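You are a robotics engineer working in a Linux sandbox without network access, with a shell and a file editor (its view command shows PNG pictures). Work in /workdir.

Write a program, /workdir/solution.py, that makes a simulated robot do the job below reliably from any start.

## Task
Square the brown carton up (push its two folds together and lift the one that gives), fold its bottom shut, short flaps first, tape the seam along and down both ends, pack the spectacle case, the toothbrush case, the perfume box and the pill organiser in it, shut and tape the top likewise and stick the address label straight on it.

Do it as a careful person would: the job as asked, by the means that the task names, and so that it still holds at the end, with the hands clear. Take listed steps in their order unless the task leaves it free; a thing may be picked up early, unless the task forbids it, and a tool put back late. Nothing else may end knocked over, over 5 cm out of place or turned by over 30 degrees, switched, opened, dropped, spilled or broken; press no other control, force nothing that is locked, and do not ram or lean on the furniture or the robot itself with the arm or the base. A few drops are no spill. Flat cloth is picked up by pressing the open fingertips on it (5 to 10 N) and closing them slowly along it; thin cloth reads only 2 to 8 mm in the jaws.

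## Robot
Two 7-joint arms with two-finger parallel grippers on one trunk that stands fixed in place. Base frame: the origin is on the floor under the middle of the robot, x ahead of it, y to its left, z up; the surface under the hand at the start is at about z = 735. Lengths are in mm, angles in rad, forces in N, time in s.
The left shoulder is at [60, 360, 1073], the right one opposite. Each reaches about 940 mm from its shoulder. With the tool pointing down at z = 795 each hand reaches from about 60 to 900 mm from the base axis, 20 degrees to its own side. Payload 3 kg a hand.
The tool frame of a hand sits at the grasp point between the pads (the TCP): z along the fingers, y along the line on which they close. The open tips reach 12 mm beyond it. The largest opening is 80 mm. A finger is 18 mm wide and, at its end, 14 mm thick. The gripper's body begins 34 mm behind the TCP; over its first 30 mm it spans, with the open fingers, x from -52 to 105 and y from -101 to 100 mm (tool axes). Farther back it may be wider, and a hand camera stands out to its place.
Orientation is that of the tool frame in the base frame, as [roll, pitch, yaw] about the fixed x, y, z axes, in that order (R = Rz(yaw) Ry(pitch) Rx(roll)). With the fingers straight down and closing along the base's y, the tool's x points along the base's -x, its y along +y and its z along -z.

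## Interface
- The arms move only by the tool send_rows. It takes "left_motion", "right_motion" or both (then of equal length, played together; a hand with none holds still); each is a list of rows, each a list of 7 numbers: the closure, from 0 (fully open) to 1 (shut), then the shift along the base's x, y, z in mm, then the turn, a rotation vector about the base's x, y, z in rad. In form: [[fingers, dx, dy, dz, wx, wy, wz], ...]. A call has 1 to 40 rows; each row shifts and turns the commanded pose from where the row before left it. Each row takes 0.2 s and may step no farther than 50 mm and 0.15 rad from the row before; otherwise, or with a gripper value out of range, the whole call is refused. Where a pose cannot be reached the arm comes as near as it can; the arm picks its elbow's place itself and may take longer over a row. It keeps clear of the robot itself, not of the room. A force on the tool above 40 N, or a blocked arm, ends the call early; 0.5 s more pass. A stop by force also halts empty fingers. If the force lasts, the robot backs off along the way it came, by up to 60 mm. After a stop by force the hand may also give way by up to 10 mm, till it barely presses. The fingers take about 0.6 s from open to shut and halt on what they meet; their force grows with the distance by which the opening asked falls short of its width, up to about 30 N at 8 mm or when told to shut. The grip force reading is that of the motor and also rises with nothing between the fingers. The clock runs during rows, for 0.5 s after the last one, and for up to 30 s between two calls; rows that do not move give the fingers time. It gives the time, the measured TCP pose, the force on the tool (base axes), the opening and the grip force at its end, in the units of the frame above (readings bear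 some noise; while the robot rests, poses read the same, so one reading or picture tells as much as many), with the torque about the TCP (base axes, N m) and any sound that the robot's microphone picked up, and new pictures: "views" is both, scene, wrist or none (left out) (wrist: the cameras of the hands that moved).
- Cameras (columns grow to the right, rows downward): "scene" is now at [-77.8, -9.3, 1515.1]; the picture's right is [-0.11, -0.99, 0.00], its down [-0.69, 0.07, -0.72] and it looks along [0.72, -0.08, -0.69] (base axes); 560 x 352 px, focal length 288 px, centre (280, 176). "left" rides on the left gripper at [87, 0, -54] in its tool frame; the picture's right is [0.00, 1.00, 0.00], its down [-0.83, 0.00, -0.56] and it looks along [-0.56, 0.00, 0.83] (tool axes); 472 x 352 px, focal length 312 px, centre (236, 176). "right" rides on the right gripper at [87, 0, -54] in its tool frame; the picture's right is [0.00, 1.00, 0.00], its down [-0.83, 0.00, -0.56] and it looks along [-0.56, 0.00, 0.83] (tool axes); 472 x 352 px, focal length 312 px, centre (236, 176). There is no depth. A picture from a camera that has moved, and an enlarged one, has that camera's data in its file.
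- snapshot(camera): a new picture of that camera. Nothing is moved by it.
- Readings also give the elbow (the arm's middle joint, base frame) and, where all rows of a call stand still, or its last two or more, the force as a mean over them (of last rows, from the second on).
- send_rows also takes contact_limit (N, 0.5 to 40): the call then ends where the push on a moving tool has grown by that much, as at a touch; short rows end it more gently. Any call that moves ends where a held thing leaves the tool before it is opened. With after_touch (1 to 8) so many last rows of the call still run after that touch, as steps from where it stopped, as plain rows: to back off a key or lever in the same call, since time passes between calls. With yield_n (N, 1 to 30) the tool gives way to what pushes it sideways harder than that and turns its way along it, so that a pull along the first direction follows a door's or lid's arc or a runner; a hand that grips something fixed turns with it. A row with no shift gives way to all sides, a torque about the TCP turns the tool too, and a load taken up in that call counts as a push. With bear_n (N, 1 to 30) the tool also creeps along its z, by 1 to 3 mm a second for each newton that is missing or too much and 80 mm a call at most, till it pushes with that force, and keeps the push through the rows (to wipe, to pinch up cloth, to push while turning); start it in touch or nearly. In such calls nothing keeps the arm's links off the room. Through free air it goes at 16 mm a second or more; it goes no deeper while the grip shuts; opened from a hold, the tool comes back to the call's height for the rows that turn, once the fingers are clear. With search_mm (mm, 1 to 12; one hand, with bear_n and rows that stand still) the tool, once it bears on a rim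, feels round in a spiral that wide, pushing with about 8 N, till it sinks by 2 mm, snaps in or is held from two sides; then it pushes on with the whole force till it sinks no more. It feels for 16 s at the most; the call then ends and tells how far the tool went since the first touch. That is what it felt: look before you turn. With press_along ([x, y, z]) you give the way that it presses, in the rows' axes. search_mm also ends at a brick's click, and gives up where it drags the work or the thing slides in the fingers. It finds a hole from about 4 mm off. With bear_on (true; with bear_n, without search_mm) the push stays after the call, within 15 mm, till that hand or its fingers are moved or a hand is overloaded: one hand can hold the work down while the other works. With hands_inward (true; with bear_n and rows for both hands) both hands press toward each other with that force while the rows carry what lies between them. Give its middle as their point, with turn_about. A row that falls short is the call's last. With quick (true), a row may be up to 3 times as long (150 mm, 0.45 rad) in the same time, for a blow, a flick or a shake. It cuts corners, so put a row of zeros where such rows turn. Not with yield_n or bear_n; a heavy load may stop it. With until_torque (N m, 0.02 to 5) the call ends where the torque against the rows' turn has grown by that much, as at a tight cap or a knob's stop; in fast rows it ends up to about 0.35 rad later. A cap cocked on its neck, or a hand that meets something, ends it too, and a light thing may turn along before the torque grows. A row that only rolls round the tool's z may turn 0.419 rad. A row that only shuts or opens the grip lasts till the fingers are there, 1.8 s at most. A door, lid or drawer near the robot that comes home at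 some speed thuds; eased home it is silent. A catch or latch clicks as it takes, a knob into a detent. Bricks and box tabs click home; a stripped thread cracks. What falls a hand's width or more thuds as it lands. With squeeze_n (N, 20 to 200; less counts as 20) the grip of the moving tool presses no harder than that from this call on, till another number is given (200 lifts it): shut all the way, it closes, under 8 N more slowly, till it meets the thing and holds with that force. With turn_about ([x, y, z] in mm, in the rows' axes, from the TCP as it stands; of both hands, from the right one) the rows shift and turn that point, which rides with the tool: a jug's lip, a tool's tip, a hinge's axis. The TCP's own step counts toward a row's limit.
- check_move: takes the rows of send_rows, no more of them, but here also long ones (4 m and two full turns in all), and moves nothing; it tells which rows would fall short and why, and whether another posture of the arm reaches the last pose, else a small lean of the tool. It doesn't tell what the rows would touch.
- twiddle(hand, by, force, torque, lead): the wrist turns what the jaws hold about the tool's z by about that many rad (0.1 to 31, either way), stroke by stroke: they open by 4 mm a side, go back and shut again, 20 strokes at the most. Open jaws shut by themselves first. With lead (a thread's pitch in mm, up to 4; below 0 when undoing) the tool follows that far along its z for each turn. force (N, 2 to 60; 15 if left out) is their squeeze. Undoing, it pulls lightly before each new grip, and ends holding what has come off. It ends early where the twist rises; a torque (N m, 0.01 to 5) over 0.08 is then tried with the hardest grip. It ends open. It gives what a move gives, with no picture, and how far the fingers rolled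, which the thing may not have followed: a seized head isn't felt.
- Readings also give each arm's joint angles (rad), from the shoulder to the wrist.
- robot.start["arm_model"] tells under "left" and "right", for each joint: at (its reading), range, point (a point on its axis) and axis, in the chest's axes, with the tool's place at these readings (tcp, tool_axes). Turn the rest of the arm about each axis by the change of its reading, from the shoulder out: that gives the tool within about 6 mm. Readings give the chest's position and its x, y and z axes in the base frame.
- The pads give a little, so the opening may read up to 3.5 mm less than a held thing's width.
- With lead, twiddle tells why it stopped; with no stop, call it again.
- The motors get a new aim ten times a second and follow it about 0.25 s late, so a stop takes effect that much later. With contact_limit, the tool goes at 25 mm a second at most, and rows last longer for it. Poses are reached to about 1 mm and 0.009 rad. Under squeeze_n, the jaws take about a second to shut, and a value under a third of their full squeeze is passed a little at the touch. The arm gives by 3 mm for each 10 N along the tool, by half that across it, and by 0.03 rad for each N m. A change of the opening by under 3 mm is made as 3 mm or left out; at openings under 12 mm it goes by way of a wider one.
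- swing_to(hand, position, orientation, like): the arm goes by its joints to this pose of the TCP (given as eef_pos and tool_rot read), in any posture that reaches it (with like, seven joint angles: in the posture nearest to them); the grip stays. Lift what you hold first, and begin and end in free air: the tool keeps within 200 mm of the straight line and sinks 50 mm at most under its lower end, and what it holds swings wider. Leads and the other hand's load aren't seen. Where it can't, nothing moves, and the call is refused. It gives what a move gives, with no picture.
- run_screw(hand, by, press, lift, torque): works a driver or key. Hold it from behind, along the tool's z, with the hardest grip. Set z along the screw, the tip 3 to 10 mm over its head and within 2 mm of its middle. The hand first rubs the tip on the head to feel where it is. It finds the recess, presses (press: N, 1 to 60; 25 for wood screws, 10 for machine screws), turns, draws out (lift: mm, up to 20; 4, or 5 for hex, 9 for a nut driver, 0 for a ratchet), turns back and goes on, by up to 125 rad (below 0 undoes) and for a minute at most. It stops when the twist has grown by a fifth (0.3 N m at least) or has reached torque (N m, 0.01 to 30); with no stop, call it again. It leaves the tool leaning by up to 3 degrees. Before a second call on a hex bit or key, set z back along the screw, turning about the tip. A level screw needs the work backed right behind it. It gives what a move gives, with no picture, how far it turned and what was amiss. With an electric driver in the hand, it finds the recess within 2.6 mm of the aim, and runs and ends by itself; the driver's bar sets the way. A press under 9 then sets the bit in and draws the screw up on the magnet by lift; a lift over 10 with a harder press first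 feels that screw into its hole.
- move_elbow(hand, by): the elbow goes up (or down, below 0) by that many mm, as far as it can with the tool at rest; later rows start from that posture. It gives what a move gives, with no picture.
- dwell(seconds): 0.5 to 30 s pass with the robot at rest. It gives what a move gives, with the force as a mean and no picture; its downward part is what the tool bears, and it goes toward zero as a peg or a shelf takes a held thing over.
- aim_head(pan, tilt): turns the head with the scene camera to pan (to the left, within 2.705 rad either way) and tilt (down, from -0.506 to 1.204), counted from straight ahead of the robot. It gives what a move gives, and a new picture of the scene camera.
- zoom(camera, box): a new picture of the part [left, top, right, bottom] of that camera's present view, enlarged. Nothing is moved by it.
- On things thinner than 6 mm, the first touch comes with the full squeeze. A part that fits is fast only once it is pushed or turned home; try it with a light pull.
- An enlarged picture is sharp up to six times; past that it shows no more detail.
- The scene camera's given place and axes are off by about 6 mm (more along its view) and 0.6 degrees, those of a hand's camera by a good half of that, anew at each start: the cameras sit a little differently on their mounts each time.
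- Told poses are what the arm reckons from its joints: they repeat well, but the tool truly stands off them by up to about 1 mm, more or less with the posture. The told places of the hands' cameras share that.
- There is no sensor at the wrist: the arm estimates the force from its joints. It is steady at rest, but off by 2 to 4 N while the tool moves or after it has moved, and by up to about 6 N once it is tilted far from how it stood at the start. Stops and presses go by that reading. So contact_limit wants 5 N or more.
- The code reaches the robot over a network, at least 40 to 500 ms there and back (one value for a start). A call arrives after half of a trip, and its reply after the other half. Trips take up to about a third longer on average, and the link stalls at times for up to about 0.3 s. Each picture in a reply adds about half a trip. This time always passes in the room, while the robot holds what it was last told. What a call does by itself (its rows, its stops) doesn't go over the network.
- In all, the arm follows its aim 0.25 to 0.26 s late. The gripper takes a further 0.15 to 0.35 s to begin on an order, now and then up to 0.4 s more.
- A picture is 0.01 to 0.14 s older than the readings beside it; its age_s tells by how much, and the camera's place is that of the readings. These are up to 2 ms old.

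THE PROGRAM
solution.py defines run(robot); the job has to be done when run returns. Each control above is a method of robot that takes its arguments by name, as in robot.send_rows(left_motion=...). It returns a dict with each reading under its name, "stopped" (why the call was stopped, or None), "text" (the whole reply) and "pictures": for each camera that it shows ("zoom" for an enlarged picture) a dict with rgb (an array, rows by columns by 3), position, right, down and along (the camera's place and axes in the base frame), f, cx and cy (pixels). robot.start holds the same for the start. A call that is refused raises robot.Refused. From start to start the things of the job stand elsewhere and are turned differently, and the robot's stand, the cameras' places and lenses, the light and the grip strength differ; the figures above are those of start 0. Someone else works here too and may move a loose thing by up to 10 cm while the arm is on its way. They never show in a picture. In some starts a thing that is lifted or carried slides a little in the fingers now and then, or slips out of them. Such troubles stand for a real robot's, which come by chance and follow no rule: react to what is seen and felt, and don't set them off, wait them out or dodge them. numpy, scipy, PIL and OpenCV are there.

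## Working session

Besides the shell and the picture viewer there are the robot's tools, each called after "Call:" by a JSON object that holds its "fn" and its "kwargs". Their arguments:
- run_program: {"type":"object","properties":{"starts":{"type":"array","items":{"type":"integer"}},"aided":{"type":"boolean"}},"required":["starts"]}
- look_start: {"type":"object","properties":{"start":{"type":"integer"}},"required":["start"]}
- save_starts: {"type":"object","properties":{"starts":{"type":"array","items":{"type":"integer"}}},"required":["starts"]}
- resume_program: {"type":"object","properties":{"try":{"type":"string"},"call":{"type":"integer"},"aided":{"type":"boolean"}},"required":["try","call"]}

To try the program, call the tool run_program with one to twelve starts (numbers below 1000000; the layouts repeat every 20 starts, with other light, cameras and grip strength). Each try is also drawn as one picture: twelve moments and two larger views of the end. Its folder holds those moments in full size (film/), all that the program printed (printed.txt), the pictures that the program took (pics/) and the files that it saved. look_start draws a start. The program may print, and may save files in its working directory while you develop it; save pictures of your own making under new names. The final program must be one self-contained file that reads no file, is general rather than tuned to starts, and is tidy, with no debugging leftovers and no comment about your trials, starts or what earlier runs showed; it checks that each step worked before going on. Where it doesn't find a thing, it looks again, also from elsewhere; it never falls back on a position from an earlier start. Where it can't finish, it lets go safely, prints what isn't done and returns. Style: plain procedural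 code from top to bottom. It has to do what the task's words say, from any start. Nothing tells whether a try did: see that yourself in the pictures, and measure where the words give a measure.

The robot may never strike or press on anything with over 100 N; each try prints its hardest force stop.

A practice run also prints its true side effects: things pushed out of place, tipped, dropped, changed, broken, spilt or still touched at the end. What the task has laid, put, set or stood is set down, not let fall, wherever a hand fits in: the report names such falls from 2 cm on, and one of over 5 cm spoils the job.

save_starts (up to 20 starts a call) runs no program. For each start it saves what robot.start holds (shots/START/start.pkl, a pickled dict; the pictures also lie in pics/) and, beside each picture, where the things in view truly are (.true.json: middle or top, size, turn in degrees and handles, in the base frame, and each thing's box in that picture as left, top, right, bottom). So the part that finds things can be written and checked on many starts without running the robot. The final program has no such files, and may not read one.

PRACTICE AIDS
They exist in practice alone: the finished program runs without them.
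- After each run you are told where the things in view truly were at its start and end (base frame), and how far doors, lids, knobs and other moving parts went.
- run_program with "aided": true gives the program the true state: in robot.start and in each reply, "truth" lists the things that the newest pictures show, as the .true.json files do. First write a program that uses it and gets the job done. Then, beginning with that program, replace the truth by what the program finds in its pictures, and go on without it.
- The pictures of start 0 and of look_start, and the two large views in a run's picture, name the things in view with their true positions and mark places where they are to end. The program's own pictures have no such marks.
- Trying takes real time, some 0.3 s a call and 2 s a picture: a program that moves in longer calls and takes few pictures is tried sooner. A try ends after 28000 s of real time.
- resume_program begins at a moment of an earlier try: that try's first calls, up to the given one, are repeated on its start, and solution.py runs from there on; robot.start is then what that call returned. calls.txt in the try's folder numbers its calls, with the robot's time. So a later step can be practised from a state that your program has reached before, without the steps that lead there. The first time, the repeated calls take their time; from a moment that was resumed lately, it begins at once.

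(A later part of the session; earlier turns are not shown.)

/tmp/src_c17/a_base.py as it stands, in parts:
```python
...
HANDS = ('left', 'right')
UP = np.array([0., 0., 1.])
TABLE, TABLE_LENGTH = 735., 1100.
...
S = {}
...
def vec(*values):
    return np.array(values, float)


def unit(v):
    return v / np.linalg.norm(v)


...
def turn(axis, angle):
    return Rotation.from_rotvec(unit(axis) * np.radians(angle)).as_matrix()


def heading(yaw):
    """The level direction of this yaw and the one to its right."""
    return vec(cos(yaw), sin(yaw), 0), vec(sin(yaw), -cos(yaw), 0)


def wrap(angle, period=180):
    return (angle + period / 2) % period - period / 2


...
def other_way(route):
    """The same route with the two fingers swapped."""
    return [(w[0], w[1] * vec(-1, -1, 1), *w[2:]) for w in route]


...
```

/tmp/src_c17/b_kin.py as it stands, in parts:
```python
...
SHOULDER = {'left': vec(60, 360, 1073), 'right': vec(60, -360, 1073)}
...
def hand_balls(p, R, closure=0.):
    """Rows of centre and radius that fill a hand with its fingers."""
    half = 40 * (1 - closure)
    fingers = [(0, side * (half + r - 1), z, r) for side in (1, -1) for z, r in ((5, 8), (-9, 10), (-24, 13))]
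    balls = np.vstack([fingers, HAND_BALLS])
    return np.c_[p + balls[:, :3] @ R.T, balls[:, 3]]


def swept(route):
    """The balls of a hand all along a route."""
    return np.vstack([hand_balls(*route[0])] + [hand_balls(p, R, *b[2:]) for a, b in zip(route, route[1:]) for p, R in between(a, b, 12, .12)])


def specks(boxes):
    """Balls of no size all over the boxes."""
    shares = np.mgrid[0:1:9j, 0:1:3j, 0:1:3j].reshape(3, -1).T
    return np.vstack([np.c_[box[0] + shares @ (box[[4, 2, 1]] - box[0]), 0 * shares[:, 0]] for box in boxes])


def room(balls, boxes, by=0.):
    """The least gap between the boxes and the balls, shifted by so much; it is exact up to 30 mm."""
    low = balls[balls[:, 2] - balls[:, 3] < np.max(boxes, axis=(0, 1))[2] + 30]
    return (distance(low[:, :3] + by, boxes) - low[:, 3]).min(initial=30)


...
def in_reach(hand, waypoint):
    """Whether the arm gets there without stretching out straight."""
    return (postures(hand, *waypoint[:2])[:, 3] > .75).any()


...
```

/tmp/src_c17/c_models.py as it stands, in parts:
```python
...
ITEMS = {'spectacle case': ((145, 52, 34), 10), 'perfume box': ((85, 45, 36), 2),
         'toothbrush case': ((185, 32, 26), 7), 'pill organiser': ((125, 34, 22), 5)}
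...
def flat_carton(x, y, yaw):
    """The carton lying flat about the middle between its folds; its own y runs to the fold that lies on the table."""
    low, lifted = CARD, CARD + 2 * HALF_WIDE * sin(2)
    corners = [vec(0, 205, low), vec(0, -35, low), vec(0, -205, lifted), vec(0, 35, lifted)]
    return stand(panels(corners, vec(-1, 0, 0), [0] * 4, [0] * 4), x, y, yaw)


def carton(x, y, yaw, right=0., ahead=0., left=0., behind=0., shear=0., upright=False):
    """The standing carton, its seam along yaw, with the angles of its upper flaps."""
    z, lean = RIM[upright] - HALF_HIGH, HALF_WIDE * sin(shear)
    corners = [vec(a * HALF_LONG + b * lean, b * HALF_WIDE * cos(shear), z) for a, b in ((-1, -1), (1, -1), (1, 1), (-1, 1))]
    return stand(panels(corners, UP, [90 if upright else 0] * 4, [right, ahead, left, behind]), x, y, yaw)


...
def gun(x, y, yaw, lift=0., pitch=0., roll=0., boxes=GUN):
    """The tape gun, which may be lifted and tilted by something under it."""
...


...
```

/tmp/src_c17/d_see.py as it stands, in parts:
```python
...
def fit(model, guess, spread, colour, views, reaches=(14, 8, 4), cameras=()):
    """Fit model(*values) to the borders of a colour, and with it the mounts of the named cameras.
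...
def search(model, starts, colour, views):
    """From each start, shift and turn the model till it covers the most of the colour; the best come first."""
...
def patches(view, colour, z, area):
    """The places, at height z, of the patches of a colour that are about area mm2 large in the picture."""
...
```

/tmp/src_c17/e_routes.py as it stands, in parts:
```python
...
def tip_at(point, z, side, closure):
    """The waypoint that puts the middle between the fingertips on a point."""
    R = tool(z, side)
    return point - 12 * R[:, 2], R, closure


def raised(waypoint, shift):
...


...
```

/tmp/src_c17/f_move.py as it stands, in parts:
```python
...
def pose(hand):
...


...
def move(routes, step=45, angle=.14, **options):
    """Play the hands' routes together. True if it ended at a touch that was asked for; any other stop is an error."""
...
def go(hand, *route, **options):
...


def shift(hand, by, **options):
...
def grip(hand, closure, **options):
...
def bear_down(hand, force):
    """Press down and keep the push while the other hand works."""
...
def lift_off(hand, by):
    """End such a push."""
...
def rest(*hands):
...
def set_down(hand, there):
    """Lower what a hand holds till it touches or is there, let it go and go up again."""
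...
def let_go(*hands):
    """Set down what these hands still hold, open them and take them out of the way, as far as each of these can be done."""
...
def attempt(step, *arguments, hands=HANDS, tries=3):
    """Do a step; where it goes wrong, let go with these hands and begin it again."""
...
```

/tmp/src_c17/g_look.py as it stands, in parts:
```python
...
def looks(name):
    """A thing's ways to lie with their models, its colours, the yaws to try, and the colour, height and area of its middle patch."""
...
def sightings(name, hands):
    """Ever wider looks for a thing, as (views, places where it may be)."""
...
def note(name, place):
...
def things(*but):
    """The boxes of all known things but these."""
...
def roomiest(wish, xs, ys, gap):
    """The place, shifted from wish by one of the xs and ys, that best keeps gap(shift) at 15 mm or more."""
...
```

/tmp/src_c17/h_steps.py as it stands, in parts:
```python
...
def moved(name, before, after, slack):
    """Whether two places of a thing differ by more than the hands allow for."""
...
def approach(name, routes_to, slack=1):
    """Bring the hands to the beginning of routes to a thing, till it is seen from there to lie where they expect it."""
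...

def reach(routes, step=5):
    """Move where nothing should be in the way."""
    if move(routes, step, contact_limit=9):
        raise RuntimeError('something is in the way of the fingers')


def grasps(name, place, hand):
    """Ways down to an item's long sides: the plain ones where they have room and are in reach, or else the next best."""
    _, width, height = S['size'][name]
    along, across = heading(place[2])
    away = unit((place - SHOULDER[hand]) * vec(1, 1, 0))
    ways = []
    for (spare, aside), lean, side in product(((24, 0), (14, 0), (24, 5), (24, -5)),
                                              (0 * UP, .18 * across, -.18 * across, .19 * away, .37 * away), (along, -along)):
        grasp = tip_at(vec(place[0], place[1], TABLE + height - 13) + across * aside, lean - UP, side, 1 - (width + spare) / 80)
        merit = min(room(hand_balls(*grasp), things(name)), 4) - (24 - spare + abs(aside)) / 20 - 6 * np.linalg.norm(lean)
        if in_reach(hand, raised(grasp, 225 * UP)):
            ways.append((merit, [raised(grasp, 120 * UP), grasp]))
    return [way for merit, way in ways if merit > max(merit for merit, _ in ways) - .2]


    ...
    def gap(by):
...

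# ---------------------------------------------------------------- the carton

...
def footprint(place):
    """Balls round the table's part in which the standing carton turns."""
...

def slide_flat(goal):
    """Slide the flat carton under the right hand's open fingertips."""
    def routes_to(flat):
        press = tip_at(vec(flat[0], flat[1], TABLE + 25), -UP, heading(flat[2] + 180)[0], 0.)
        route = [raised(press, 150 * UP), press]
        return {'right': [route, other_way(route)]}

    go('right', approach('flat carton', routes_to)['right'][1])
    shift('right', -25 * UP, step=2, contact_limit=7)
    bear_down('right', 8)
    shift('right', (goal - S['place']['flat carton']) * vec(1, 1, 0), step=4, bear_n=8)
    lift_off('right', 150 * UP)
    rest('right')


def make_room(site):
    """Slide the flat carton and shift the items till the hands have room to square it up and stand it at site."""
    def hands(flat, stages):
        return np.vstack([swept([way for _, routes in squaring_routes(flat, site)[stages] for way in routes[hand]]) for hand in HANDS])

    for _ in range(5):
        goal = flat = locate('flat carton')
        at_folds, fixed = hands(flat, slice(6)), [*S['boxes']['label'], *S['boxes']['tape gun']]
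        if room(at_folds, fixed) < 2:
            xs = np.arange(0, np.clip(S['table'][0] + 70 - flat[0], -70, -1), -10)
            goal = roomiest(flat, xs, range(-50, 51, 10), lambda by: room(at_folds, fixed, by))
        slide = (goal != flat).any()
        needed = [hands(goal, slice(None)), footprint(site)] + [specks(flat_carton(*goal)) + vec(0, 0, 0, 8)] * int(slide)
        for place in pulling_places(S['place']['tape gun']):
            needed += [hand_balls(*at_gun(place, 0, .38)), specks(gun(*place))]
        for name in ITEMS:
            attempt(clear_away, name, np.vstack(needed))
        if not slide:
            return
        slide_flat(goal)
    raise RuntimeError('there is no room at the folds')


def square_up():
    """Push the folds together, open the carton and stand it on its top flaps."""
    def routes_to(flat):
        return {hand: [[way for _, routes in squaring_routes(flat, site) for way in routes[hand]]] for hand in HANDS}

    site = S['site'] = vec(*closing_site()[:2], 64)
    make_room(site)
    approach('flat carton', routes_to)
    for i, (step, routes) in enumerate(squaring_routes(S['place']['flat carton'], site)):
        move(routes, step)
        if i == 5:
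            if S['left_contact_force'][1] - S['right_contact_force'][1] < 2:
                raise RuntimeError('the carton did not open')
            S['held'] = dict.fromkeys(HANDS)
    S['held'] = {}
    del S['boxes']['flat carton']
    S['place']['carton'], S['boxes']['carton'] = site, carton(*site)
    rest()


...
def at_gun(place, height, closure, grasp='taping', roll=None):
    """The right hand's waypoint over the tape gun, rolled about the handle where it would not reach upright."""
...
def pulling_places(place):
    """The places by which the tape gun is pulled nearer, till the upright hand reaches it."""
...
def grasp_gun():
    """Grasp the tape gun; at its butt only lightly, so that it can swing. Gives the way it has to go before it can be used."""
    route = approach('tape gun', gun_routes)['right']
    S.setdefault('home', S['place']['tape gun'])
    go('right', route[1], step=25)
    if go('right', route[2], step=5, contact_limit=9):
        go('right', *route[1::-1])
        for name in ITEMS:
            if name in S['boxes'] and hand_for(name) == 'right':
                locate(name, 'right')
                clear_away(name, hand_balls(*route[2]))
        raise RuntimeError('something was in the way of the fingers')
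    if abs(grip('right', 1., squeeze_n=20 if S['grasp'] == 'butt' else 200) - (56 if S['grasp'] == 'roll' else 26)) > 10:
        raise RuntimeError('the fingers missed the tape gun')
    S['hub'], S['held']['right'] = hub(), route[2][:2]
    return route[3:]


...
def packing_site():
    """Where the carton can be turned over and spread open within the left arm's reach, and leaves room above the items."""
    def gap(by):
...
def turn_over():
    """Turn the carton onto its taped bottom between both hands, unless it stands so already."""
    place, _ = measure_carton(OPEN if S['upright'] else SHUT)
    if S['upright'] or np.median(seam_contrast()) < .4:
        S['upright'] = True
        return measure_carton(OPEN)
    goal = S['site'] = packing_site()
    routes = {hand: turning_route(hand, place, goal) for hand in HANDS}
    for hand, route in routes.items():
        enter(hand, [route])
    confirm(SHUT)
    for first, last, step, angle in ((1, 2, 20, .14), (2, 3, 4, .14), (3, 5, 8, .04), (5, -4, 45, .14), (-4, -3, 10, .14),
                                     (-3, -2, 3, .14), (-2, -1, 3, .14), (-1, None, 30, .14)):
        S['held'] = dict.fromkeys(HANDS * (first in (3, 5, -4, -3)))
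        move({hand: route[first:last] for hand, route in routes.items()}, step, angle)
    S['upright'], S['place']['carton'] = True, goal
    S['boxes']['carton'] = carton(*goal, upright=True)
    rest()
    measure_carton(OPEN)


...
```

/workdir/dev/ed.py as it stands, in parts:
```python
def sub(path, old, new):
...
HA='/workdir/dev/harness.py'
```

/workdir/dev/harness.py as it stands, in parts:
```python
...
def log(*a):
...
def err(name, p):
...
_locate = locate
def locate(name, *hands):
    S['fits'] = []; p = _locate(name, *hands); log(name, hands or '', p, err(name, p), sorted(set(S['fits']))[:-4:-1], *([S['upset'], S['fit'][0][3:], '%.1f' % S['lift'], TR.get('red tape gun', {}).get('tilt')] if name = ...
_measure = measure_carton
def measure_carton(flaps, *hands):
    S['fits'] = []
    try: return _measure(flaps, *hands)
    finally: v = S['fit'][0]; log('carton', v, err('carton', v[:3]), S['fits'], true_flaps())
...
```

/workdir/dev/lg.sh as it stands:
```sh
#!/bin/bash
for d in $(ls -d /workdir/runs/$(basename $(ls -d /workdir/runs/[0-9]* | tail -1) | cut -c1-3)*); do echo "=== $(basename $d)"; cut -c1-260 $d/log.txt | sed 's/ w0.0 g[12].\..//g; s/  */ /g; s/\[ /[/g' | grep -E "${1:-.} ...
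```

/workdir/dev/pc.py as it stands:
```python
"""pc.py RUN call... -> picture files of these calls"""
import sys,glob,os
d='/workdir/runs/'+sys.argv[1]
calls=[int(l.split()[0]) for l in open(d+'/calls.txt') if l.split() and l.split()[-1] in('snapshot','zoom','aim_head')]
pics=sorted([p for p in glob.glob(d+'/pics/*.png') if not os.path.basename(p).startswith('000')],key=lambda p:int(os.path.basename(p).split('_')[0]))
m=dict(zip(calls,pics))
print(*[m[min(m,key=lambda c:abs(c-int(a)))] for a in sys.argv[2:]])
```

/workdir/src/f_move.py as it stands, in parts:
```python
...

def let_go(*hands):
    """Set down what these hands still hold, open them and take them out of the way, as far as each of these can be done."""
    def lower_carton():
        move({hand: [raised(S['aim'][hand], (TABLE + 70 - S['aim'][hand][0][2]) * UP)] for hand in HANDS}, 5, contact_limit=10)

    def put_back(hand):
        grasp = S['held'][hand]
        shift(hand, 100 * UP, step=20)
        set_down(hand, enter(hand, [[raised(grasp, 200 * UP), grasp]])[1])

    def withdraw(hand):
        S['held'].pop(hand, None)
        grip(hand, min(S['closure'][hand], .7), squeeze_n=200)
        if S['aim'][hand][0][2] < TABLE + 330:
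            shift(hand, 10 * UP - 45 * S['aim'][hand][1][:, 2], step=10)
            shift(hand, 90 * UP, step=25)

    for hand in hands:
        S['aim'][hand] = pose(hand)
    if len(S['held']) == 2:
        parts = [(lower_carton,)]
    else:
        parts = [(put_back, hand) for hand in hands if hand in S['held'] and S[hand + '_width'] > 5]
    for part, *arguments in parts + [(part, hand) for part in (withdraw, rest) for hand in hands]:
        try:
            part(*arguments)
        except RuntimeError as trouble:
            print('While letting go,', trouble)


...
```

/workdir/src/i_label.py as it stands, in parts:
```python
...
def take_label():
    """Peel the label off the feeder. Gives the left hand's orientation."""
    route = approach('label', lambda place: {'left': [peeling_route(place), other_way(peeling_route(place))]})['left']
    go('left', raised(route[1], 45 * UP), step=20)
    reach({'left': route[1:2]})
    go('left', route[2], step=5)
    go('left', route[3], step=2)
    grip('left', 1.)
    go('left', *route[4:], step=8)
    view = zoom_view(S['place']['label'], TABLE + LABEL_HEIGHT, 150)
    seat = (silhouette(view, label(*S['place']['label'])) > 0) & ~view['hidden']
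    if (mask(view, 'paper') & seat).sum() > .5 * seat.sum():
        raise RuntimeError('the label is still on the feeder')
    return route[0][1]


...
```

View /workdir/m.png

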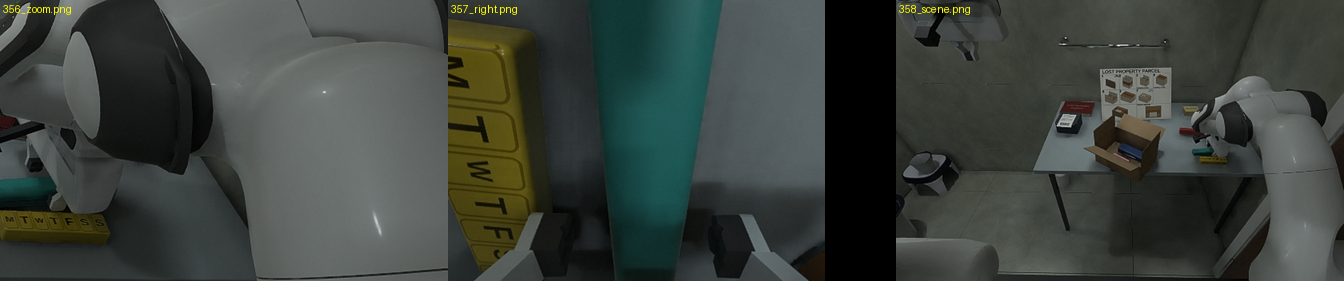

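```bash
cd /workdir && cat dev/ed.py && cat > /tmp/e17.py <<'E'
exec(open('/workdir/dev/ed.py').read())
def cut(path, a, b, new):
    s = open(path).read(); i = s.index(a); j = s.index(b, i); open(path, 'w').write(s[:i] + new + s[j:])
G_, H_, F_, I_ = ['/workdir/src/%s.py' % n for n in ('g_look', 'h_steps', 'f_move', 'i_label')]
cut(G_, 'def locate(', 'def measure_carton', '''def recognise(name, views, starts):
    """Whether a thing is seen in these views; if so, note where and how it lies."""
    models, colours, yaws, patch = looks(name)
    starts += [(*spot[:2], yaw) for spot in patches(views[0], *patch) for yaw in yaws]
    tilt = (15, 6, 10) if name == 'tape gun' and len(views) > 1 else ()
    fits = []
    for lie, model in models:
        guesses = [guess for guess in search(model, starts, colours[0], views) if guess[0] < 1050 and (name != 'tape gun' or guess[1] < 100)]
        fits += [(*fit(model, np.r_[guess, np.zeros(len(tilt))], (50, 50, 30, *tilt), colour, views), lie)
                 for guess in guesses[:2] for colour in colours]
    values, match, lie = max(fits, key=lambda result: result[1] + .15 * (result[2] == S['size'].get(name)), default=(None, 0, None))
    if match > .5:
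        if name in ITEMS:
            S['size'][name] = lie
        elif name == 'tape gun':
            S['lift'], pitch = values[3:5] if tilt else (0, 0)
            S['upset'] = lie if lie != 'flat' or S['lift'] > 8 or abs(pitch) > 4 else None
        note(name, values[:3])
    return match > .5


def locate(name, *hands):
    """Find a thing on the table with the head camera and those of these hands."""
    if not any(recognise(name, *sighting) for sighting in sightings(name, hands)):
        raise RuntimeError('the %s is not to be seen' % name)
    return S['place'][name]


def glance():
    """Look whether the loose things that are in sight have been moved."""
    for name in S['boxes']:
        if name != 'carton':
            recognise(name, *next(sightings(name, ())))


''')
sub(F_, """            let_go(*hands)
    return step""", """            let_go(*hands)
            glance()
    return step""")
cut(H_, 'def grasps(', '# ---------------------------------------------------------------- the carton', '''def ways_down(name, hand, ends):
    """The ways down to the best of these (drawback, waypoint) at an item: those that are in reach and have room."""
    ways = [(min(room(swept(way), things(name)), 4) - drawback, way)
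            for drawback, end in ends if in_reach(hand, raised(end, 225 * UP)) for way in [[raised(end, 120 * UP), end]]]
    return [way for merit, way in ways if merit > max(merit for merit, _ in ways) - .2]


def grasps(name, hand, place):
    """Ways down to an item's long sides: the plain ones, or else with the fingers less open, aside or leaning."""
    _, width, height = S['size'][name]
    along, across = heading(place[2])
    away = unit((place - SHOULDER[hand]) * vec(1, 1, 0))
    choices = product(((24, 0), (14, 0), (24, 5), (24, -5)), (0 * UP, .18 * across, -.18 * across, .19 * away, .37 * away), (along, -along))
    return {hand: ways_down(name, hand, [
        ((24 - spare + abs(aside)) / 20 + 6 * np.linalg.norm(lean),
         tip_at(vec(place[0], place[1], TABLE + height - 13) + across * aside, lean - UP, side, 1 - (width + spare) / 80))
        for (spare, aside), lean, side in choices])}


def slide(name, goal, routes_to):
    """Slide a thing to goal under the fingertips of the hand that routes_to brings over it."""
    (hand, route), = approach(name, routes_to).items()
    reach({hand: route[1:]})
    shift(hand, -25 * UP, step=2, contact_limit=7)
    bear_down(hand, 8)
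    shift(hand, (goal - S['place'][name]) * vec(1, 1, 0), step=4, bear_n=8, press_along=[0, 0, -1])
    lift_off(hand, 150 * UP)
    note(name, goal)
    rest(hand)


def better_place(name, gap):
    """The nearest place for an item that is on the table, clear of the other things and has a wide gap(shift)."""
    def least(by):
        corners = S['boxes'][name][0] + by
        inside = min((corners.min(0)[:2] - (near, right)).min(), left - corners[:, 1].max())
        return min(gap(by), room(specks(S['boxes'][name]), things(name), by) - 13, inside + 5)

    near, right, left = S['table']
    return roomiest(S['place'][name], range(-100, 61, 10), range(-120, 121, 10), least)


def slide_free(name, hand):
    """Slide an item out from among its neighbours, to where the hand has room to grasp it."""
    def routes_to(place):
        top, across = vec(place[0], place[1], TABLE + height + 17), heading(place[2])[1]
        return {hand: ways_down(name, hand, [(6 * abs(lean), tip_at(top, across * lean - UP, across * side, .45))
                                             for lean in (0, .3, -.3, .6, -.6) for side in (1, -1)])}

    rest(hand)
    glance()
    (x, y, yaw), (_, width, height) = S['place'][name], S['size'][name]
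    grasp = tip_at(vec(x, y, TABLE + height - 13), -UP, heading(yaw)[0], 1 - (width + 24) / 80)
    route, body, others = [raised(grasp, 120 * UP), grasp], specks(S['boxes'][name]), things(name)
    hands = swept(route), swept(other_way(route))
    goal = better_place(name, lambda by: min(max(room(balls, others, by) for balls in hands), 30 + 3 * room(body, others, by / 2)))
    slide(name, goal, routes_to)


def hand_for(name):
    return HANDS[int(S['place'][name][1] < np.mean(S['table'][1:]))]


def take(name):
    """Lift an item a little with the hand on its side of the table. Gives that hand and its pose at the grasp."""
    hand = hand_for(name)
    for overlap in (4, 15, np.inf):
        above, grasp = approach(name, partial(grasps, name, hand))[hand]
        if room(swept([above, grasp]), things(name)) > -overlap and not go(hand, grasp, step=5, contact_limit=9):
            grip(hand, 1., squeeze_n=20)
            S['held'][hand] = grasp[:2]
            del S['boxes'][name]
            shift(hand, 55 * UP, step=12)
            if S[hand + '_width'] < min(S['size'][name]) - 6:
                raise RuntimeError('the fingers missed the ' + name)
            return hand, grasp[:2]
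        go(hand, above, step=15)
        slide_free(name, hand)
    raise RuntimeError('the fingers find no room at the ' + name)


def clear_away(name, needed):
    """Put an item aside if it lies within the balls that are needed."""
    if name not in S['boxes']:
        locate(name)
    for _ in range(3):
        if room(needed, S['boxes'][name]) > 3:
            return
        goal = better_place(name, lambda by: room(needed, S['boxes'][name], -by))
        hand, grasp = take(name)
        by = (goal - S['place'][name]) * vec(1, 1, 0)
        shift(hand, by, step=25)
        set_down(hand, raised(grasp, by))
        note(name, goal)
        shift(hand, 65 * UP)
        locate(name, hand)
        rest(hand)
    raise RuntimeError('there is no room for the ' + name)


''')
cut(H_, 'def slide_flat(', 'def make_room', '''def over_flat(flat):
    """The right hand's ways down to the middle of the flat carton."""
    press = tip_at(vec(flat[0], flat[1], TABLE + 25), -UP, heading(flat[2] + 180)[0], 0.)
    route = [raised(press, 150 * UP), press]
    return {'right': [route, other_way(route)]}


''')
sub(H_, """        slide = (goal != flat).any()
        needed = [hands(goal, slice(None)), footprint(site)] + [specks(flat_carton(*goal)) + vec(0, 0, 0, 8)] * int(slide)
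        for place in pulling_places(S['place']['tape gun']):
            needed += [hand_balls(*at_gun(place, 0, .38)), specks(gun(*place))]
""", """        cramped = (goal != flat).any()
        needed = [hands(goal, slice(None)), footprint(site)] + [specks(flat_carton(*goal)) + vec(0, 0, 0, 8)] * int(cramped)
        for place in pulling_places(S['place']['tape gun']):
            needed += [hand_balls(*at_gun(place, 0, .38)), specks(gun(*place)) + vec(0, 0, 0, 12)]
""")
sub(H_, """        if not slide:
            return
        slide_flat(goal)
""", """        if not cramped:
            return
        slide('flat carton', goal, over_flat)
""")
sub(H_, """        move(routes, step)
        if i == 5:""", """        if i == 1:
            reach(routes)
        else:
            move(routes, step)
        if i == 5:""")
sub(H_, """def reach(routes, step=5):""", """def reach(routes):""")
sub(H_, """    if move(routes, step, contact_limit=9):""", """    if move(routes, 5, contact_limit=9):""")
sub(H_, """    go('right', route[1], step=25)
    if go('right', route[2], step=5, contact_limit=9):
        go('right', *route[1::-1])
""", """    if go('right', *route[1:3], step=5, contact_limit=9):
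        go('right', route[0], step=25)
""")
sub(H_, """    goal = S['site'] = packing_site()""", """    glance()
    goal = S['site'] = packing_site()""")
sub(I_, """    go('left', raised(route[1], 45 * UP), step=20)
    reach({'left': route[1:2]})""", """    reach({'left': [raised(route[1], 45 * UP), route[1]]})""")
E
python3 /tmp/e17.py; grep -n "heights\b" src/h_steps.py; grep -E "tape gun|toothbrush" runs/141_start135/log.txt | head -8 | cut -c1-150
```

```text
def sub(path, old, new):
    s=open(path).read(); assert s.count(old)==1,(path,old,s.count(old)); open(path,'w').write(s.replace(old,new))
def span(path, a, b, new):
    s=open(path).read(); i=s.index(a); j=s.index(b,i) if b else len(s); open(path,'w').write(s[:i]+new+s[j:])
A,B,C,D,E,F,G,H,I,Z=['/workdir/src/'+n+'.py' for n in 'a_base b_kin c_models d_see e_routes f_move g_look h_steps i_label z_run'.split()]
HA='/workdir/dev/harness.py'
371:    heights = (170, 70, max(S['lift'], 0) - 6) if S['upset'] and grasp != 'roll' else (170, 50, 0)
372:    route = [at_gun(place, height, 0. if grasp == 'roll' else .38, grasp) for height in heights]
450:    heights = (200, 130, 0) if gun_slipped() else (90, 30, 0)
451:    go('right', enter('right', [[at_gun(S['home'], height, 1.) for height in heights]])[1], step=15)
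513:    """How much redder the card is on the seam's line than beside it, at these (distances along it, heights)."""
[30] toothbrush case  [ 804.4 -458.1   89.5] err [-4.6 -0.1 -1.5] [1.0, 0.85]
[34] tape gun  [ 898.9 -453.9  -86.4] err [-4.1  0.1 -0.4] [0.81, 0.73, 0.28] None [] 0.0 0
[41] toothbrush case ('right',) [ 805.9 -458.2  -89.6] err [-3.1 -0.2 -0.6] [0.77, 0.55]
[53] toothbrush case ('right',) [ 769.5 -521.5  -90.7] err [-2.5 -0.5  0.3] [0.75, 0.52]
[131] tape gun ('right',) [ 902.8 -453.2  -87. ] err [-0.2  0.8 -1. ] [0.8, 0.77, 0.35] None [-3.3 -3.6  1.1] -2.7 0
[135] tape gun ('right',) [ 903.5 -452.9  -86.4] err [ 0.5  1.1 -0.4] [0.81, 0.71, 0.38] None [-2.9 -3.6  2.5] -3.2 0
[145] tape gun ('right',) [ 840.2 -449.2  -86.3] err [ 0.2  0.8 -0.3] [0.83, 0.81, 0.42] None [-4.1 13.4 -0.1] -3.0 0
[147] tape gun  [ 836.7 -451.6  -88. ] err [-3.3 -1.6 -2. ] [0.89, 0.67, 0.66] None [] 0.0 0
```

```bash
cd /workdir && awk '$1>=24 && $1<=146 && $4!="send_rows" && $4!="swing_to" {printf "%s:%s ", $1, substr($4,1,2)}' runs/140_start135/calls.txt; echo; awk '$1>=30 && $1<=85 {printf "%s:%s ", $1, substr($4,1,2)}' runs/140_start131/calls.txt; echo; awk '$1>=213 && $1<=228 {printf "%s:%s ", $1, substr($4,1,2)}' runs/140_start129/calls.txt; python3 dev/mont.py 4 .62 $(python3 dev/pc.py 140_start135 34 132 133 137)
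```

```text
24:zo 25:sn 26:zo 27:sn 28:zo 29:sn 30:zo 31:sn 32:zo 33:sn 34:zo 35:sn 36:zo 37:zo 40:zo 41:sn 52:zo 53:sn 59:zo 60:sn 61:sn 77:zo 78:zo 83:zo 87:zo 88:zo 91:zo 98:zo 103:zo 120:zo 126:zo 130:zo 131:sn 134:zo 135:sn 139:sn 144:zo 145:sn 146:zo 
30:sn 31:zo 32:sn 33:zo 34:sn 35:zo 36:sn 37:zo 38:zo 39:sw 40:se 41:zo 42:sn 43:se 44:se 45:se 46:se 47:se 48:se 49:se 50:se 51:se 52:se 53:zo 54:sn 55:sw 56:sw 57:se 58:zo 59:sn 60:se 61:se 62:se 63:se 64:se 65:se 66:se 67:se 68:se 69:se 70:zo 71:sn 72:sw 73:sw 74:se 75:sw 76:se 77:zo 78:sn 79:sn 80:se 81:se 82:se 83:se 84:se 85:se 
213:sn 214:se 215:se 216:se 217:se 218:se 219:sw 220:se 221:se 222:se 223:se 224:sw 225:zo 226:sw 227:se 228:sn 
```

View /workdir/m.png

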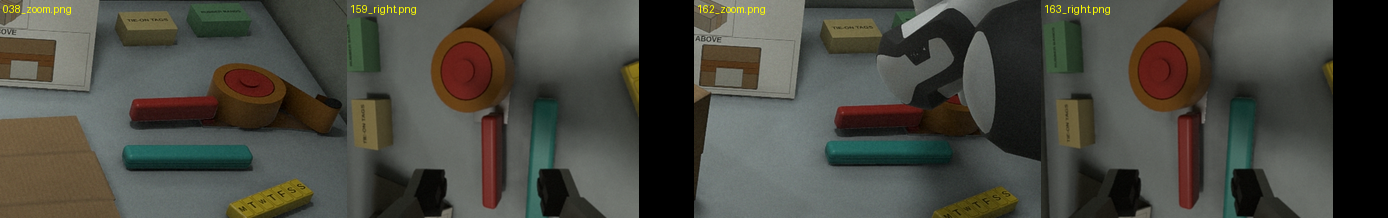

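```bash
cd /workdir && python3 dev/mont.py 4 .62 $(python3 dev/pc.py 140_start135 40 52 53 59 77 98 126 130)
```

```text
(no output)
```

View /workdir/m.png

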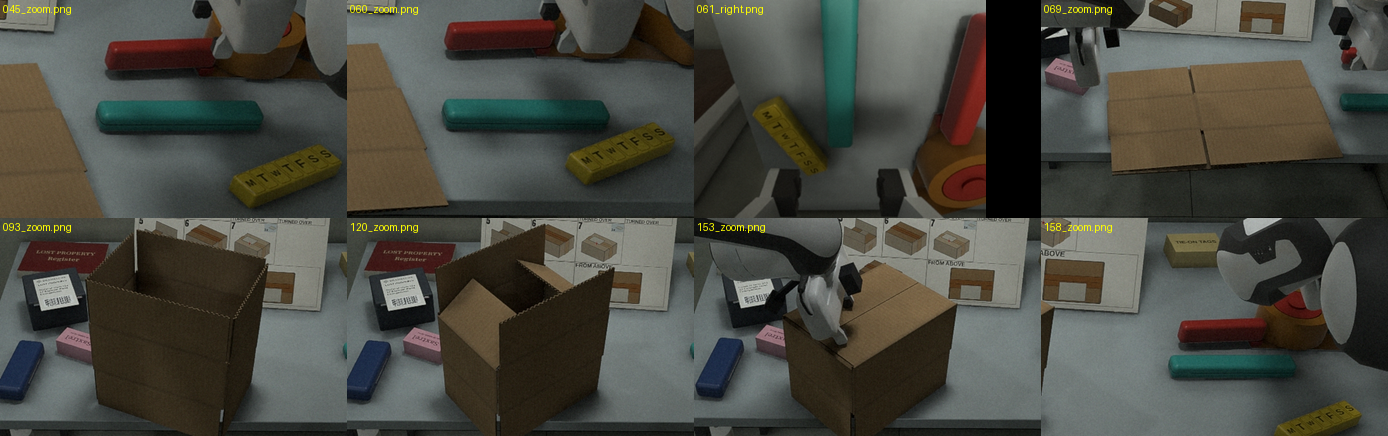

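```bash
cd /workdir && cat > dev/foreign.py <<'E'

_restore = restore
def restore(robot):
    _restore(robot); S.update(robot.start); S['aim'] = {h: pose(h) for h in HANDS}; S['closure'] = {h: min(max(1 - S[h + '_width'] / 80, 0), 1) for h in HANDS}
    for name, place in globals().get('BELIEVE', {}).items(): note(name, vec(*place))
E
python3 - <<'E'
exec(open('/workdir/dev/ed.py').read())
sub(HA,"_measure = measure_carton\n","""_slide = slide
def slide(name, goal, r):
    log('SLIDE', name, S['place'][name], '->', goal); _slide(name, goal, r)
_glance = glance
def glance():
    b = dict(S['place']); _glance()
    for n in S['boxes']:
        if np.abs(b[n] - S['place'][n])[:2].max() > 7: log('GLANCE', n, b[n], '->', S['place'][n], err(n, S['place'][n]))
_measure = measure_carton
""")
E
echo "BELIEVE={'toothbrush case':(767,-458,91)}" > /tmp/b.py; python3 dev/build.py 141_start135 5 5 6 dev/foreign.py /tmp/b.py
```

```text
resume 141_start135 call 126
```

Call:
{"fn": "resume_program", "kwargs": {"try": "140_start135", "call": 126, "aided": true}}

```text
start 135: the program ran to its end; ended at 446 s after 88 calls; force stops 0; side effects: none; picture: runs/144_start135/film.png
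truly, at the start (base frame, mm): brown carton middle [744.0, -39.0, 737.0], turned -85.0 degrees; spectacle case middle [770.0, 271.0, 752.0], turned 172.0 degrees; brown carton inside top [699.0, -43.0, 823.0], turned -85.0 degrees; toothbrush case middle [809.0, -458.0, 748.0], turned -89.0 degrees; perfume box middle [840.0, 164.0, 753.0], turned 66.0 degrees; pill organiser middle [714.0, -547.0, 746.0], turned -65.0 degrees; address label middle [947.0, 223.0, 810.0], turned -72.0 degrees; brown carton back bottom flap middle [665.0, -216.0, 747.0], turned to 0.0 degrees (shut 90.0, open 0.0); brown carton back wall middle [759.0, -208.0, 747.0], turned to 178.0 degrees (shut 90.0, open 0.0); brown carton front bottom flap middle [650.0, -47.0, 737.0], turned to 0.0 degrees (shut 90.0, open 0.0); brown carton left bottom flap middle [651.0, -12.0, 744.0], turned to 0.0 degrees (shut 90.0, open 0.0); brown carton back top flap middle [852.0, -200.0, 747.0], turned to 0.0 degrees (shut 90.0, open 0.0); brown carton left wall middle [741.0, -4.0, 744.0], turned to 2.0 degrees (shut 90.0, open 0.0)
truly, at the end (base frame, mm): brown carton middle [668.0, -78.0, 871.0], turned -46.0 degrees; spectacle case middle [770.0, 271.0, 752.0], turned 172.0 degrees; brown carton inside top [730.0, -18.0, 916.0], turned -46.0 degrees; toothbrush case middle [793.0, -458.0, 748.0], turned -100.0 degrees; perfume box middle [840.0, 164.0, 753.0], turned 66.0 degrees; pill organiser middle [714.0, -547.0, 746.0], turned -65.0 degrees; address label middle [947.0, 223.0, 810.0], turned -72.0 degrees
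truly, parts that move: brown carton back bottom flap turns from 90 (shut) to 0 (open) degrees: 0 at the start, -2 to 90.3 on the way, 90.3 at the end; brown carton back wall turns from 90 (shut) to 0 (open) degrees: 178 at the start, 50.4 to 178 on the way, 90.1 at the end; brown carton front bottom flap turns from 90 (shut) to 0 (open) degrees: 0 at the start, -1.4 to 90.3 on the way, 90.2 at the end; brown carton left bottom flap turns from 90 (shut) to 0 (open) degrees: 0 at the start, 0 to 97.3 on the way, 90 at the end; brown carton back top flap turns from 90 (shut) to 0 (open) degrees: 0 at the start, -0.3 to 1.7 on the way, 1.4 at the end; brown carton left wall turns from 90 (shut) to 0 (open) degrees: 2 at the start, 2 to 129.6 on the way, 89.9 at the end; brown carton left top flap turns from 90 (shut) to 0 (open) degrees: 0 at the start, 0 to 0 on the way, 0 at the end; brown carton front top flap turns from 90 (shut) to 0 (open) degrees: 0 at the start, -0.4 to 3.1 on the way, -0.2 at the end
```

```bash
cd /workdir && dev/lg.sh | cut -c1-150 | head -40
```

```text
=== 144_start135
[126] ## tape the bottom
[131] tape gun ('right',) [904.1 -453.1 -87.2] err [1.1 0.9 -1.2] [0.81, 0.8, 0.75] None [-3.5 -3.5 0.2] -3.6 0
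[135] tape gun ('right',) [904.3 -452.8 -86.7] err [1.3 1.2 -0.7] [0.82, 0.72, 0.38] None [-2.3 -2.9 0.9] -3.9 0
[138] hub 48714 0.000 true tcp [53.1 -0.1 15.8] dir [92.6 17.2 10.6] grip 42.9 F [-1.3, -0.3, 10.0]
[144] tape gun ('right',) [838.5 -451.1 -86.8] err [-0.5 0.9 -0.8] [0.81, 0.78, 0.41] None [-4.4 11.4 0.1] -1.8 0
[145] carton [726.8 -16.6 133.4 93.4 90. 90.4 90. 1. ] err [-1.7 0.2 0.4] [0.9] ba=90.3 fr=90.3 le=90 ri=90
[146] tape gun [836. -453.6 -87.6] err [-3. -1.6 -1.6] [0.87, 0.86, 0.84] None [] 0.0 0
[150] tape gun ('right',) [840.3 -451. -86.1] err [1.3 1. -0.1] [0.79, 0.78, 0.37] None [-3.6 -3.1 5.2] -3.7 0
[154] tape gun ('right',) [839.9 -451.3 -86.2] err [0.9 0.7 -0.2] [0.79, 0.78, 0.33] None [-4.6 -2.7 -7.1] -3.5 0
[157] hub 51430 0.086 true tcp [54.7 -0. 2.1] dir [93.3 17.2 0.1] grip 42.9 F [-1.1, -0.7, 1.9]
[166] hub 50880 0.013 true tcp [54.7 0.1 2.1] dir [93.2 17.7 -0.1] grip 43.3 F [0.9, -1.3, -2.7]
[168] hub 50848 0.015 true tcp [54.3 -0.5 1.2] dir [93.5 17.5 -0.4] grip 43.0 F [1.0, -0.1, -3.5]
[171] press 10.6 in 3 width 21.9 21.9 F [6.3, -4.2, -2.2]
[176] press 8.0 in 3 width 21.9 21.9 F [2.0, 0.3, 3.4]
[178] MISS left [-1.1 0.5 -9.2] F [1.1, 0.1, 1.2] [-0.194, 0.654, 0.735, 1.651, -0.033, 0.836, -1.234]
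[186] press 11.9 in 4 width 21.9 21.9 F [-3.1, 3.9, -1.3]
[189] MISS left [0.1 0. -9.2] F [1.3, 0.2, 0.4] [-0.223, 1.101, 0.845, 0.899, 0.042, 1.501, -1.761]
[190] hub 50592 0.021 true tcp [54. -0.2 1.7] dir [93.8 16.6 0.2] grip 42.8 F [1.2, -1.1, -2.8]
[202] tape gun ('right',) [906.2 -455. -87.2] err [1.2 0. -1.2] [0.82, 0.81, 0.78] None [-13. 1.5 9.1] -3.5 0
[205] carton [729.5 -18.5 133.5 91.7 90. 84.8 90. 1.1] err [-0.9 -0.7 -0.5] [0.85] 
[214] taped True 0.32
[214] == mark 6 t=445
```

```bash
cd /workdir && cat > /tmp/b.py <<'E'
def extra_step():
    note('tape gun', vec(840, -451, -86)); locate('tape gun', 'right'); locate('toothbrush case', 'right')
    clear_away('toothbrush case', hand_balls(*at_gun(S['place']['tape gun'], 0, .38)))
    let_go('left')
    for name in ('pill organiser', 'perfume box', 'spectacle case'):
        global better_place
        better_place = lambda name, gap: S['place'][name] + {'pi': vec(0, 60, 0), 'pe': vec(-35, 0, 0), 'sp': vec(0, 40, 0)}[name[:2]]
        slide_free(name, hand_for(name)); locate(name)
E
python3 dev/build.py 141_start135 5 5 5 dev/foreign.py /tmp/b.py
```

```text
resume 141_start135 call 126
```

Call:
{"fn": "resume_program", "kwargs": {"try": "140_start135", "call": 145, "aided": true}}

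```text
start 135: the program ran to its end; ended at 505 s after 110 calls; force stops 0; side effects: none; picture: runs/145_start135/film.png
truly, at the start (base frame, mm): brown carton middle [744.0, -39.0, 737.0], turned -85.0 degrees; spectacle case middle [770.0, 271.0, 752.0], turned 172.0 degrees; brown carton inside top [699.0, -43.0, 823.0], turned -85.0 degrees; toothbrush case middle [809.0, -458.0, 748.0], turned -89.0 degrees; perfume box middle [840.0, 164.0, 753.0], turned 66.0 degrees; pill organiser middle [714.0, -547.0, 746.0], turned -65.0 degrees; address label middle [947.0, 223.0, 810.0], turned -72.0 degrees; brown carton back bottom flap middle [665.0, -216.0, 747.0], turned to 0.0 degrees (shut 90.0, open 0.0); brown carton back wall middle [759.0, -208.0, 747.0], turned to 178.0 degrees (shut 90.0, open 0.0); brown carton front bottom flap middle [650.0, -47.0, 737.0], turned to 0.0 degrees (shut 90.0, open 0.0); brown carton left bottom flap middle [651.0, -12.0, 744.0], turned to 0.0 degrees (shut 90.0, open 0.0); brown carton back top flap middle [852.0, -200.0, 747.0], turned to 0.0 degrees (shut 90.0, open 0.0); brown carton left wall middle [741.0, -4.0, 744.0], turned to 2.0 degrees (shut 90.0, open 0.0)
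truly, at the end (base frame, mm): brown carton middle [645.0, -77.0, 871.0], turned -44.0 degrees; spectacle case middle [771.0, 311.0, 752.0], turned 172.0 degrees; toothbrush case middle [773.0, -410.0, 748.0], turned -100.0 degrees; perfume box middle [808.0, 163.0, 753.0], turned 65.0 degrees; pill organiser middle [710.0, -487.0, 746.0], turned -65.0 degrees; address label middle [947.0, 223.0, 810.0], turned -72.0 degrees
truly, parts that move: brown carton back bottom flap turns from 90 (shut) to 0 (open) degrees: 0 at the start, 0 to 90.3 on the way, 52.2 at the end; brown carton back wall turns from 90 (shut) to 0 (open) degrees: 178 at the start, 90.1 to 178 on the way, 90.1 at the end; brown carton front bottom flap turns from 90 (shut) to 0 (open) degrees: 0 at the start, 0 to 90.3 on the way, 52.2 at the end; brown carton left bottom flap turns from 90 (shut) to 0 (open) degrees: 0 at the start, 0 to 90 on the way, 87.5 at the end; brown carton back top flap turns from 90 (shut) to 0 (open) degrees: 0 at the start, 0 to 1.8 on the way, 0.9 at the end; brown carton left wall turns from 90 (shut) to 0 (open) degrees: 2 at the start, 2 to 90 on the way, 89.9 at the end; brown carton right bottom flap turns from 90 (shut) to 0 (open) degrees: 90 at the start, 87.5 to 90 on the way, 87.5 at the end; brown carton left top flap turns from 90 (shut) to 0 (open) degrees: 0 at the start, 0 to 0 on the way, 0 at the end
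```

```bash
cd /workdir && dev/lg.sh | cut -c1-150 | head -40; echo "BELIEVE={}
_r2 = restore
def restore(robot): _r2(robot); del S['boxes']['spectacle case']" > /tmp/b.py; python3 dev/build.py 141_start129 8 8 9 dev/foreign.py /tmp/b.py
```

```text
=== 145_start135
[128] tape gun ('right',) [839.1 -450.7 -86.8] err [-0.9 0.3 -0.8] [0.82, 0.81, 0.4] None [-5.5 14.3 2.3] -1.6 0
[130] toothbrush case ('right',) [792.7 -459.3 79.9] err [-2.3 -1.3 -0.1] [0.99, 0.68]
[134] toothbrush case ('right',) [792.6 -458.8 79.8] err [-2.4 -0.8 -0.2] [0.82, 0.65]
[135] send_rows stopped in row 24 (right hand): touch
[143] SLIDE toothbrush case [792.4 -458.8 79.7] -> [762.4 -368.8 79.7]
[147] toothbrush case ('right',) [795.1 -458.7 79.9] err [0.1 -0.7 -0.1] [0.84, 0.57]
[151] toothbrush case ('right',) [795.2 -458.8 80. ] err [0.2 -0.8 -0. ] [0.81, 0.54]
[153] send_rows stopped in row 13 (right hand): touch
[161] toothbrush case ('right',) [759.6 -371.1 79.7] err [-3.4 -0.1 -0.3] [0.78, 0.72]
[165] toothbrush case ('right',) [759.6 -370.8 79.7] err [-3.4 0.2 -0.3] [0.77, 0.72]
[171] send_rows stopped in row 12 (right hand): touch
[176] toothbrush case ('right',) [770. -409.7 79.4] err [-3. 0.3 -0.6] [0.78, 0.69]
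[179] MISS left [-1.6 -0.9 -9.3] F [0.3, -0.9, 1.0] [-0.232, 0.63, 0.747, 1.674, -0.017, 0.845, -1.26]
[187] SLIDE pill organiser [709.9 -546.3 114.4] -> [709.9 -486.3 114.4]
[191] pill organiser ('right',) [714.7 -547.2 115.6] err [0.7 -0.2 0.6] [0.59, 0.46]
[195] pill organiser ('right',) [714.3 -547.1 116.1] err [0.3 -0.1 1.1] [0.59, 0.58, 0.46]
[197] send_rows stopped in row 12 (right hand): touch
[202] pill organiser [706.6 -486.1 114.6] err [-3.4 0.9 -0.4] [0.95, 0.71, 0.69]
[208] SLIDE perfume box [841. 164.6 64.4] -> [806. 164.6 64.4]
[212] perfume box ('left',) [839.4 165. 65. ] err [-0.6 1. -1. ] [0.79, 0.66]
[214] send_rows stopped in row 12 (left hand): touch
[219] perfume box [808.5 163.9 64.4] err [0.5 0.9 -0.6] [1.0, 0.78, 0.76]
[225] SLIDE spectacle case [770.9 272. -8.7] -> [770.9 312. -8.7]
[229] spectacle case ('left',) [770.3 271.4 -8.5] err [0.3 0.4 -0.5] [0.81, 0.49, 0.48]
[231] send_rows stopped in row 12 (left hand): touch
[236] spectacle case [772.5 311.7 -8.6] err [1.5 0.7 -0.6] [0.78, 0.62]
resume 141_start129 call 207
```

Call:
{"fn": "resume_program", "kwargs": {"try": "140_start129", "call": 224, "aided": true}}

```text
start 129: the program ran to its end; ended at 644 s after 173 calls; force stops 0; side effects: lp glasses on the floor; picture: runs/146_start129/film.png
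truly, at the start (base frame, mm): brown carton middle [737.0, 53.0, 737.0], turned -90.0 degrees; spectacle case middle [595.0, 297.0, 752.0], turned -89.0 degrees; brown carton inside top [692.0, 53.0, 823.0], turned -90.0 degrees; toothbrush case middle [692.0, -372.0, 748.0], turned -92.0 degrees; perfume box middle [735.0, 301.0, 753.0], turned 102.0 degrees; pill organiser middle [617.0, -357.0, 746.0], turned -93.0 degrees; address label middle [837.0, 313.0, 810.0], turned -90.0 degrees; brown carton back bottom flap middle [643.0, -117.0, 747.0], turned to 0.0 degrees (shut 90.0, open 0.0); brown carton back wall middle [737.0, -117.0, 747.0], turned to 178.0 degrees (shut 90.0, open 0.0); brown carton back top flap middle [831.0, -117.0, 747.0], turned to 0.0 degrees (shut 90.0, open 0.0); brown carton left bottom flap middle [647.0, 88.0, 744.0], turned to 0.0 degrees (shut 90.0, open 0.0); brown carton left wall middle [737.0, 88.0, 744.0], turned to 2.0 degrees (shut 90.0, open 0.0); brown carton front bottom flap middle [643.0, 53.0, 737.0], turned to 0.0 degrees (shut 90.0, open 0.0); label feeder middle [863.0, 313.0, 772.0], turned -90.0 degrees; red tape gun middle [846.0, -396.0, 764.0], turned -80.0 degrees; brown carton left top flap middle [827.0, 88.0, 744.0], turned to 0.0 degrees (shut 90.0, open 0.0)
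truly, at the end (base frame, mm): brown carton middle [744.0, -53.0, 787.0], turned -120.0 degrees; spectacle case middle [366.0, 57.0, 17.0], turned 123.0 degrees; brown carton inside top [669.0, -10.0, 743.0], turned -120.0 degrees; toothbrush case middle [692.0, -372.0, 748.0], turned -92.0 degrees; perfume box middle [735.0, 301.0, 753.0], turned 102.0 degrees; pill organiser middle [617.0, -357.0, 746.0], turned -93.0 degrees; address label middle [837.0, 313.0, 810.0], turned -90.0 degrees
truly, parts that move: brown carton back bottom flap turns from 90 (shut) to 0 (open) degrees: 0 at the start, -0.6 to 90.3 on the way, 90.2 at the end; brown carton back wall turns from 90 (shut) to 0 (open) degrees: 178 at the start, 50.2 to 178 on the way, 90.1 at the end; brown carton back top flap turns from 90 (shut) to 0 (open) degrees: 0 at the start, -66.5 to 3 on the way, -63.3 at the end; brown carton left bottom flap turns from 90 (shut) to 0 (open) degrees: 0 at the start, 0 to 97.9 on the way, 89.9 at the end; brown carton left wall turns from 90 (shut) to 0 (open) degrees: 2 at the start, 2 to 129.8 on the way, 89.9 at the end; brown carton front bottom flap turns from 90 (shut) to 0 (open) degrees: 0 at the start, -1.5 to 90.3 on the way, 90.2 at the end; brown carton left top flap turns from 90 (shut) to 0 (open) degrees: 0 at the start, -0.4 to 0 on the way, -0.4 at the end; brown carton front top flap turns from 90 (shut) to 0 (open) degrees: 0 at the start, -64.4 to 2.1 on the way, -61.6 at the end
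Trying again, because the spectacle case is not to be seen
Trying again, because the spectacle case is not to be seen
Trying again, because the spectacle case is not to be seen
```

```bash
cd /workdir && dev/lg.sh | cut -c1-150 | head -40
```

```text
=== 146_start129
[207] ## pack the spectacle case
[208] carton [667.2 -10.1 60.3 -57.5 0.1 -62.9 0.1 -0.9] err [-1.7 -0.5 0.3] [0.91] 
[212] inside spectacle case False
[245] PRINT Trying again, because the spectacle case is not to be seen
[253] carton [667.1 -10.1 60.3 -57.1 -0. -62.8 1.3 -0.8] err [-1.8 -0.5 0.3] [0.91] 
[257] inside spectacle case False
[290] PRINT Trying again, because the spectacle case is not to be seen
[298] carton [667.1 -10.1 60.3 -57.1 0. -62.8 1.2 -0.8] err [-1.8 -0.5 0.3] [0.91] 
[302] inside spectacle case False
[335] PRINT Trying again, because the spectacle case is not to be seen
[343] carton [667. -10.1 60.3 -57.1 0. -62.8 1.4 -0.8] err [-1.9 -0.5 0.3] [0.91] 
[347] inside spectacle case False
[380] FAILED RuntimeError('the spectacle case is not to be seen') [('attempt', 963), ('pack', 1763), ('locate', 1944), ('locate', 1088)]
[380] l p[434.4 359.1 1329.3] F[0.6 -1.2 -1.3] w79.5 g0.0 r p[434.1 -359.9 1329.4] F[2.7 -0.7 -0.7] w79.9 g0.1 
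```

```bash
cd /workdir && cat > /tmp/b.py <<'E'
def put(name, goal, by):
    global better_place
    hand, grasp = take(name); p = S['place'][name]
    R = turn(UP, wrap(goal[2] - p[2])); there = (vec(goal[0], goal[1], grasp[0][2]), R @ grasp[1])
    go(hand, raised(there, 60 * UP), step=20); set_down(hand, there); note(name, vec(*goal)); shift(hand, 100 * UP)
    old = better_place; better_place = lambda name, gap: S['place'][name] + by
    slide_free(name, hand); better_place = old; locate(name)
def extra_step():
    attempt(put, 'spectacle case', (722, 228, -31), -50 * heading(59)[0])
    attempt(pack, 'spectacle case', tries=4)
    attempt(put, 'perfume box', (610, 290, 90), vec(0, -125, 0))
    attempt(pack, 'perfume box', tries=4)
E
python3 dev/build.py 141_start129 8 8 8 /tmp/b.py
```

```text
resume 141_start129 call 207
```

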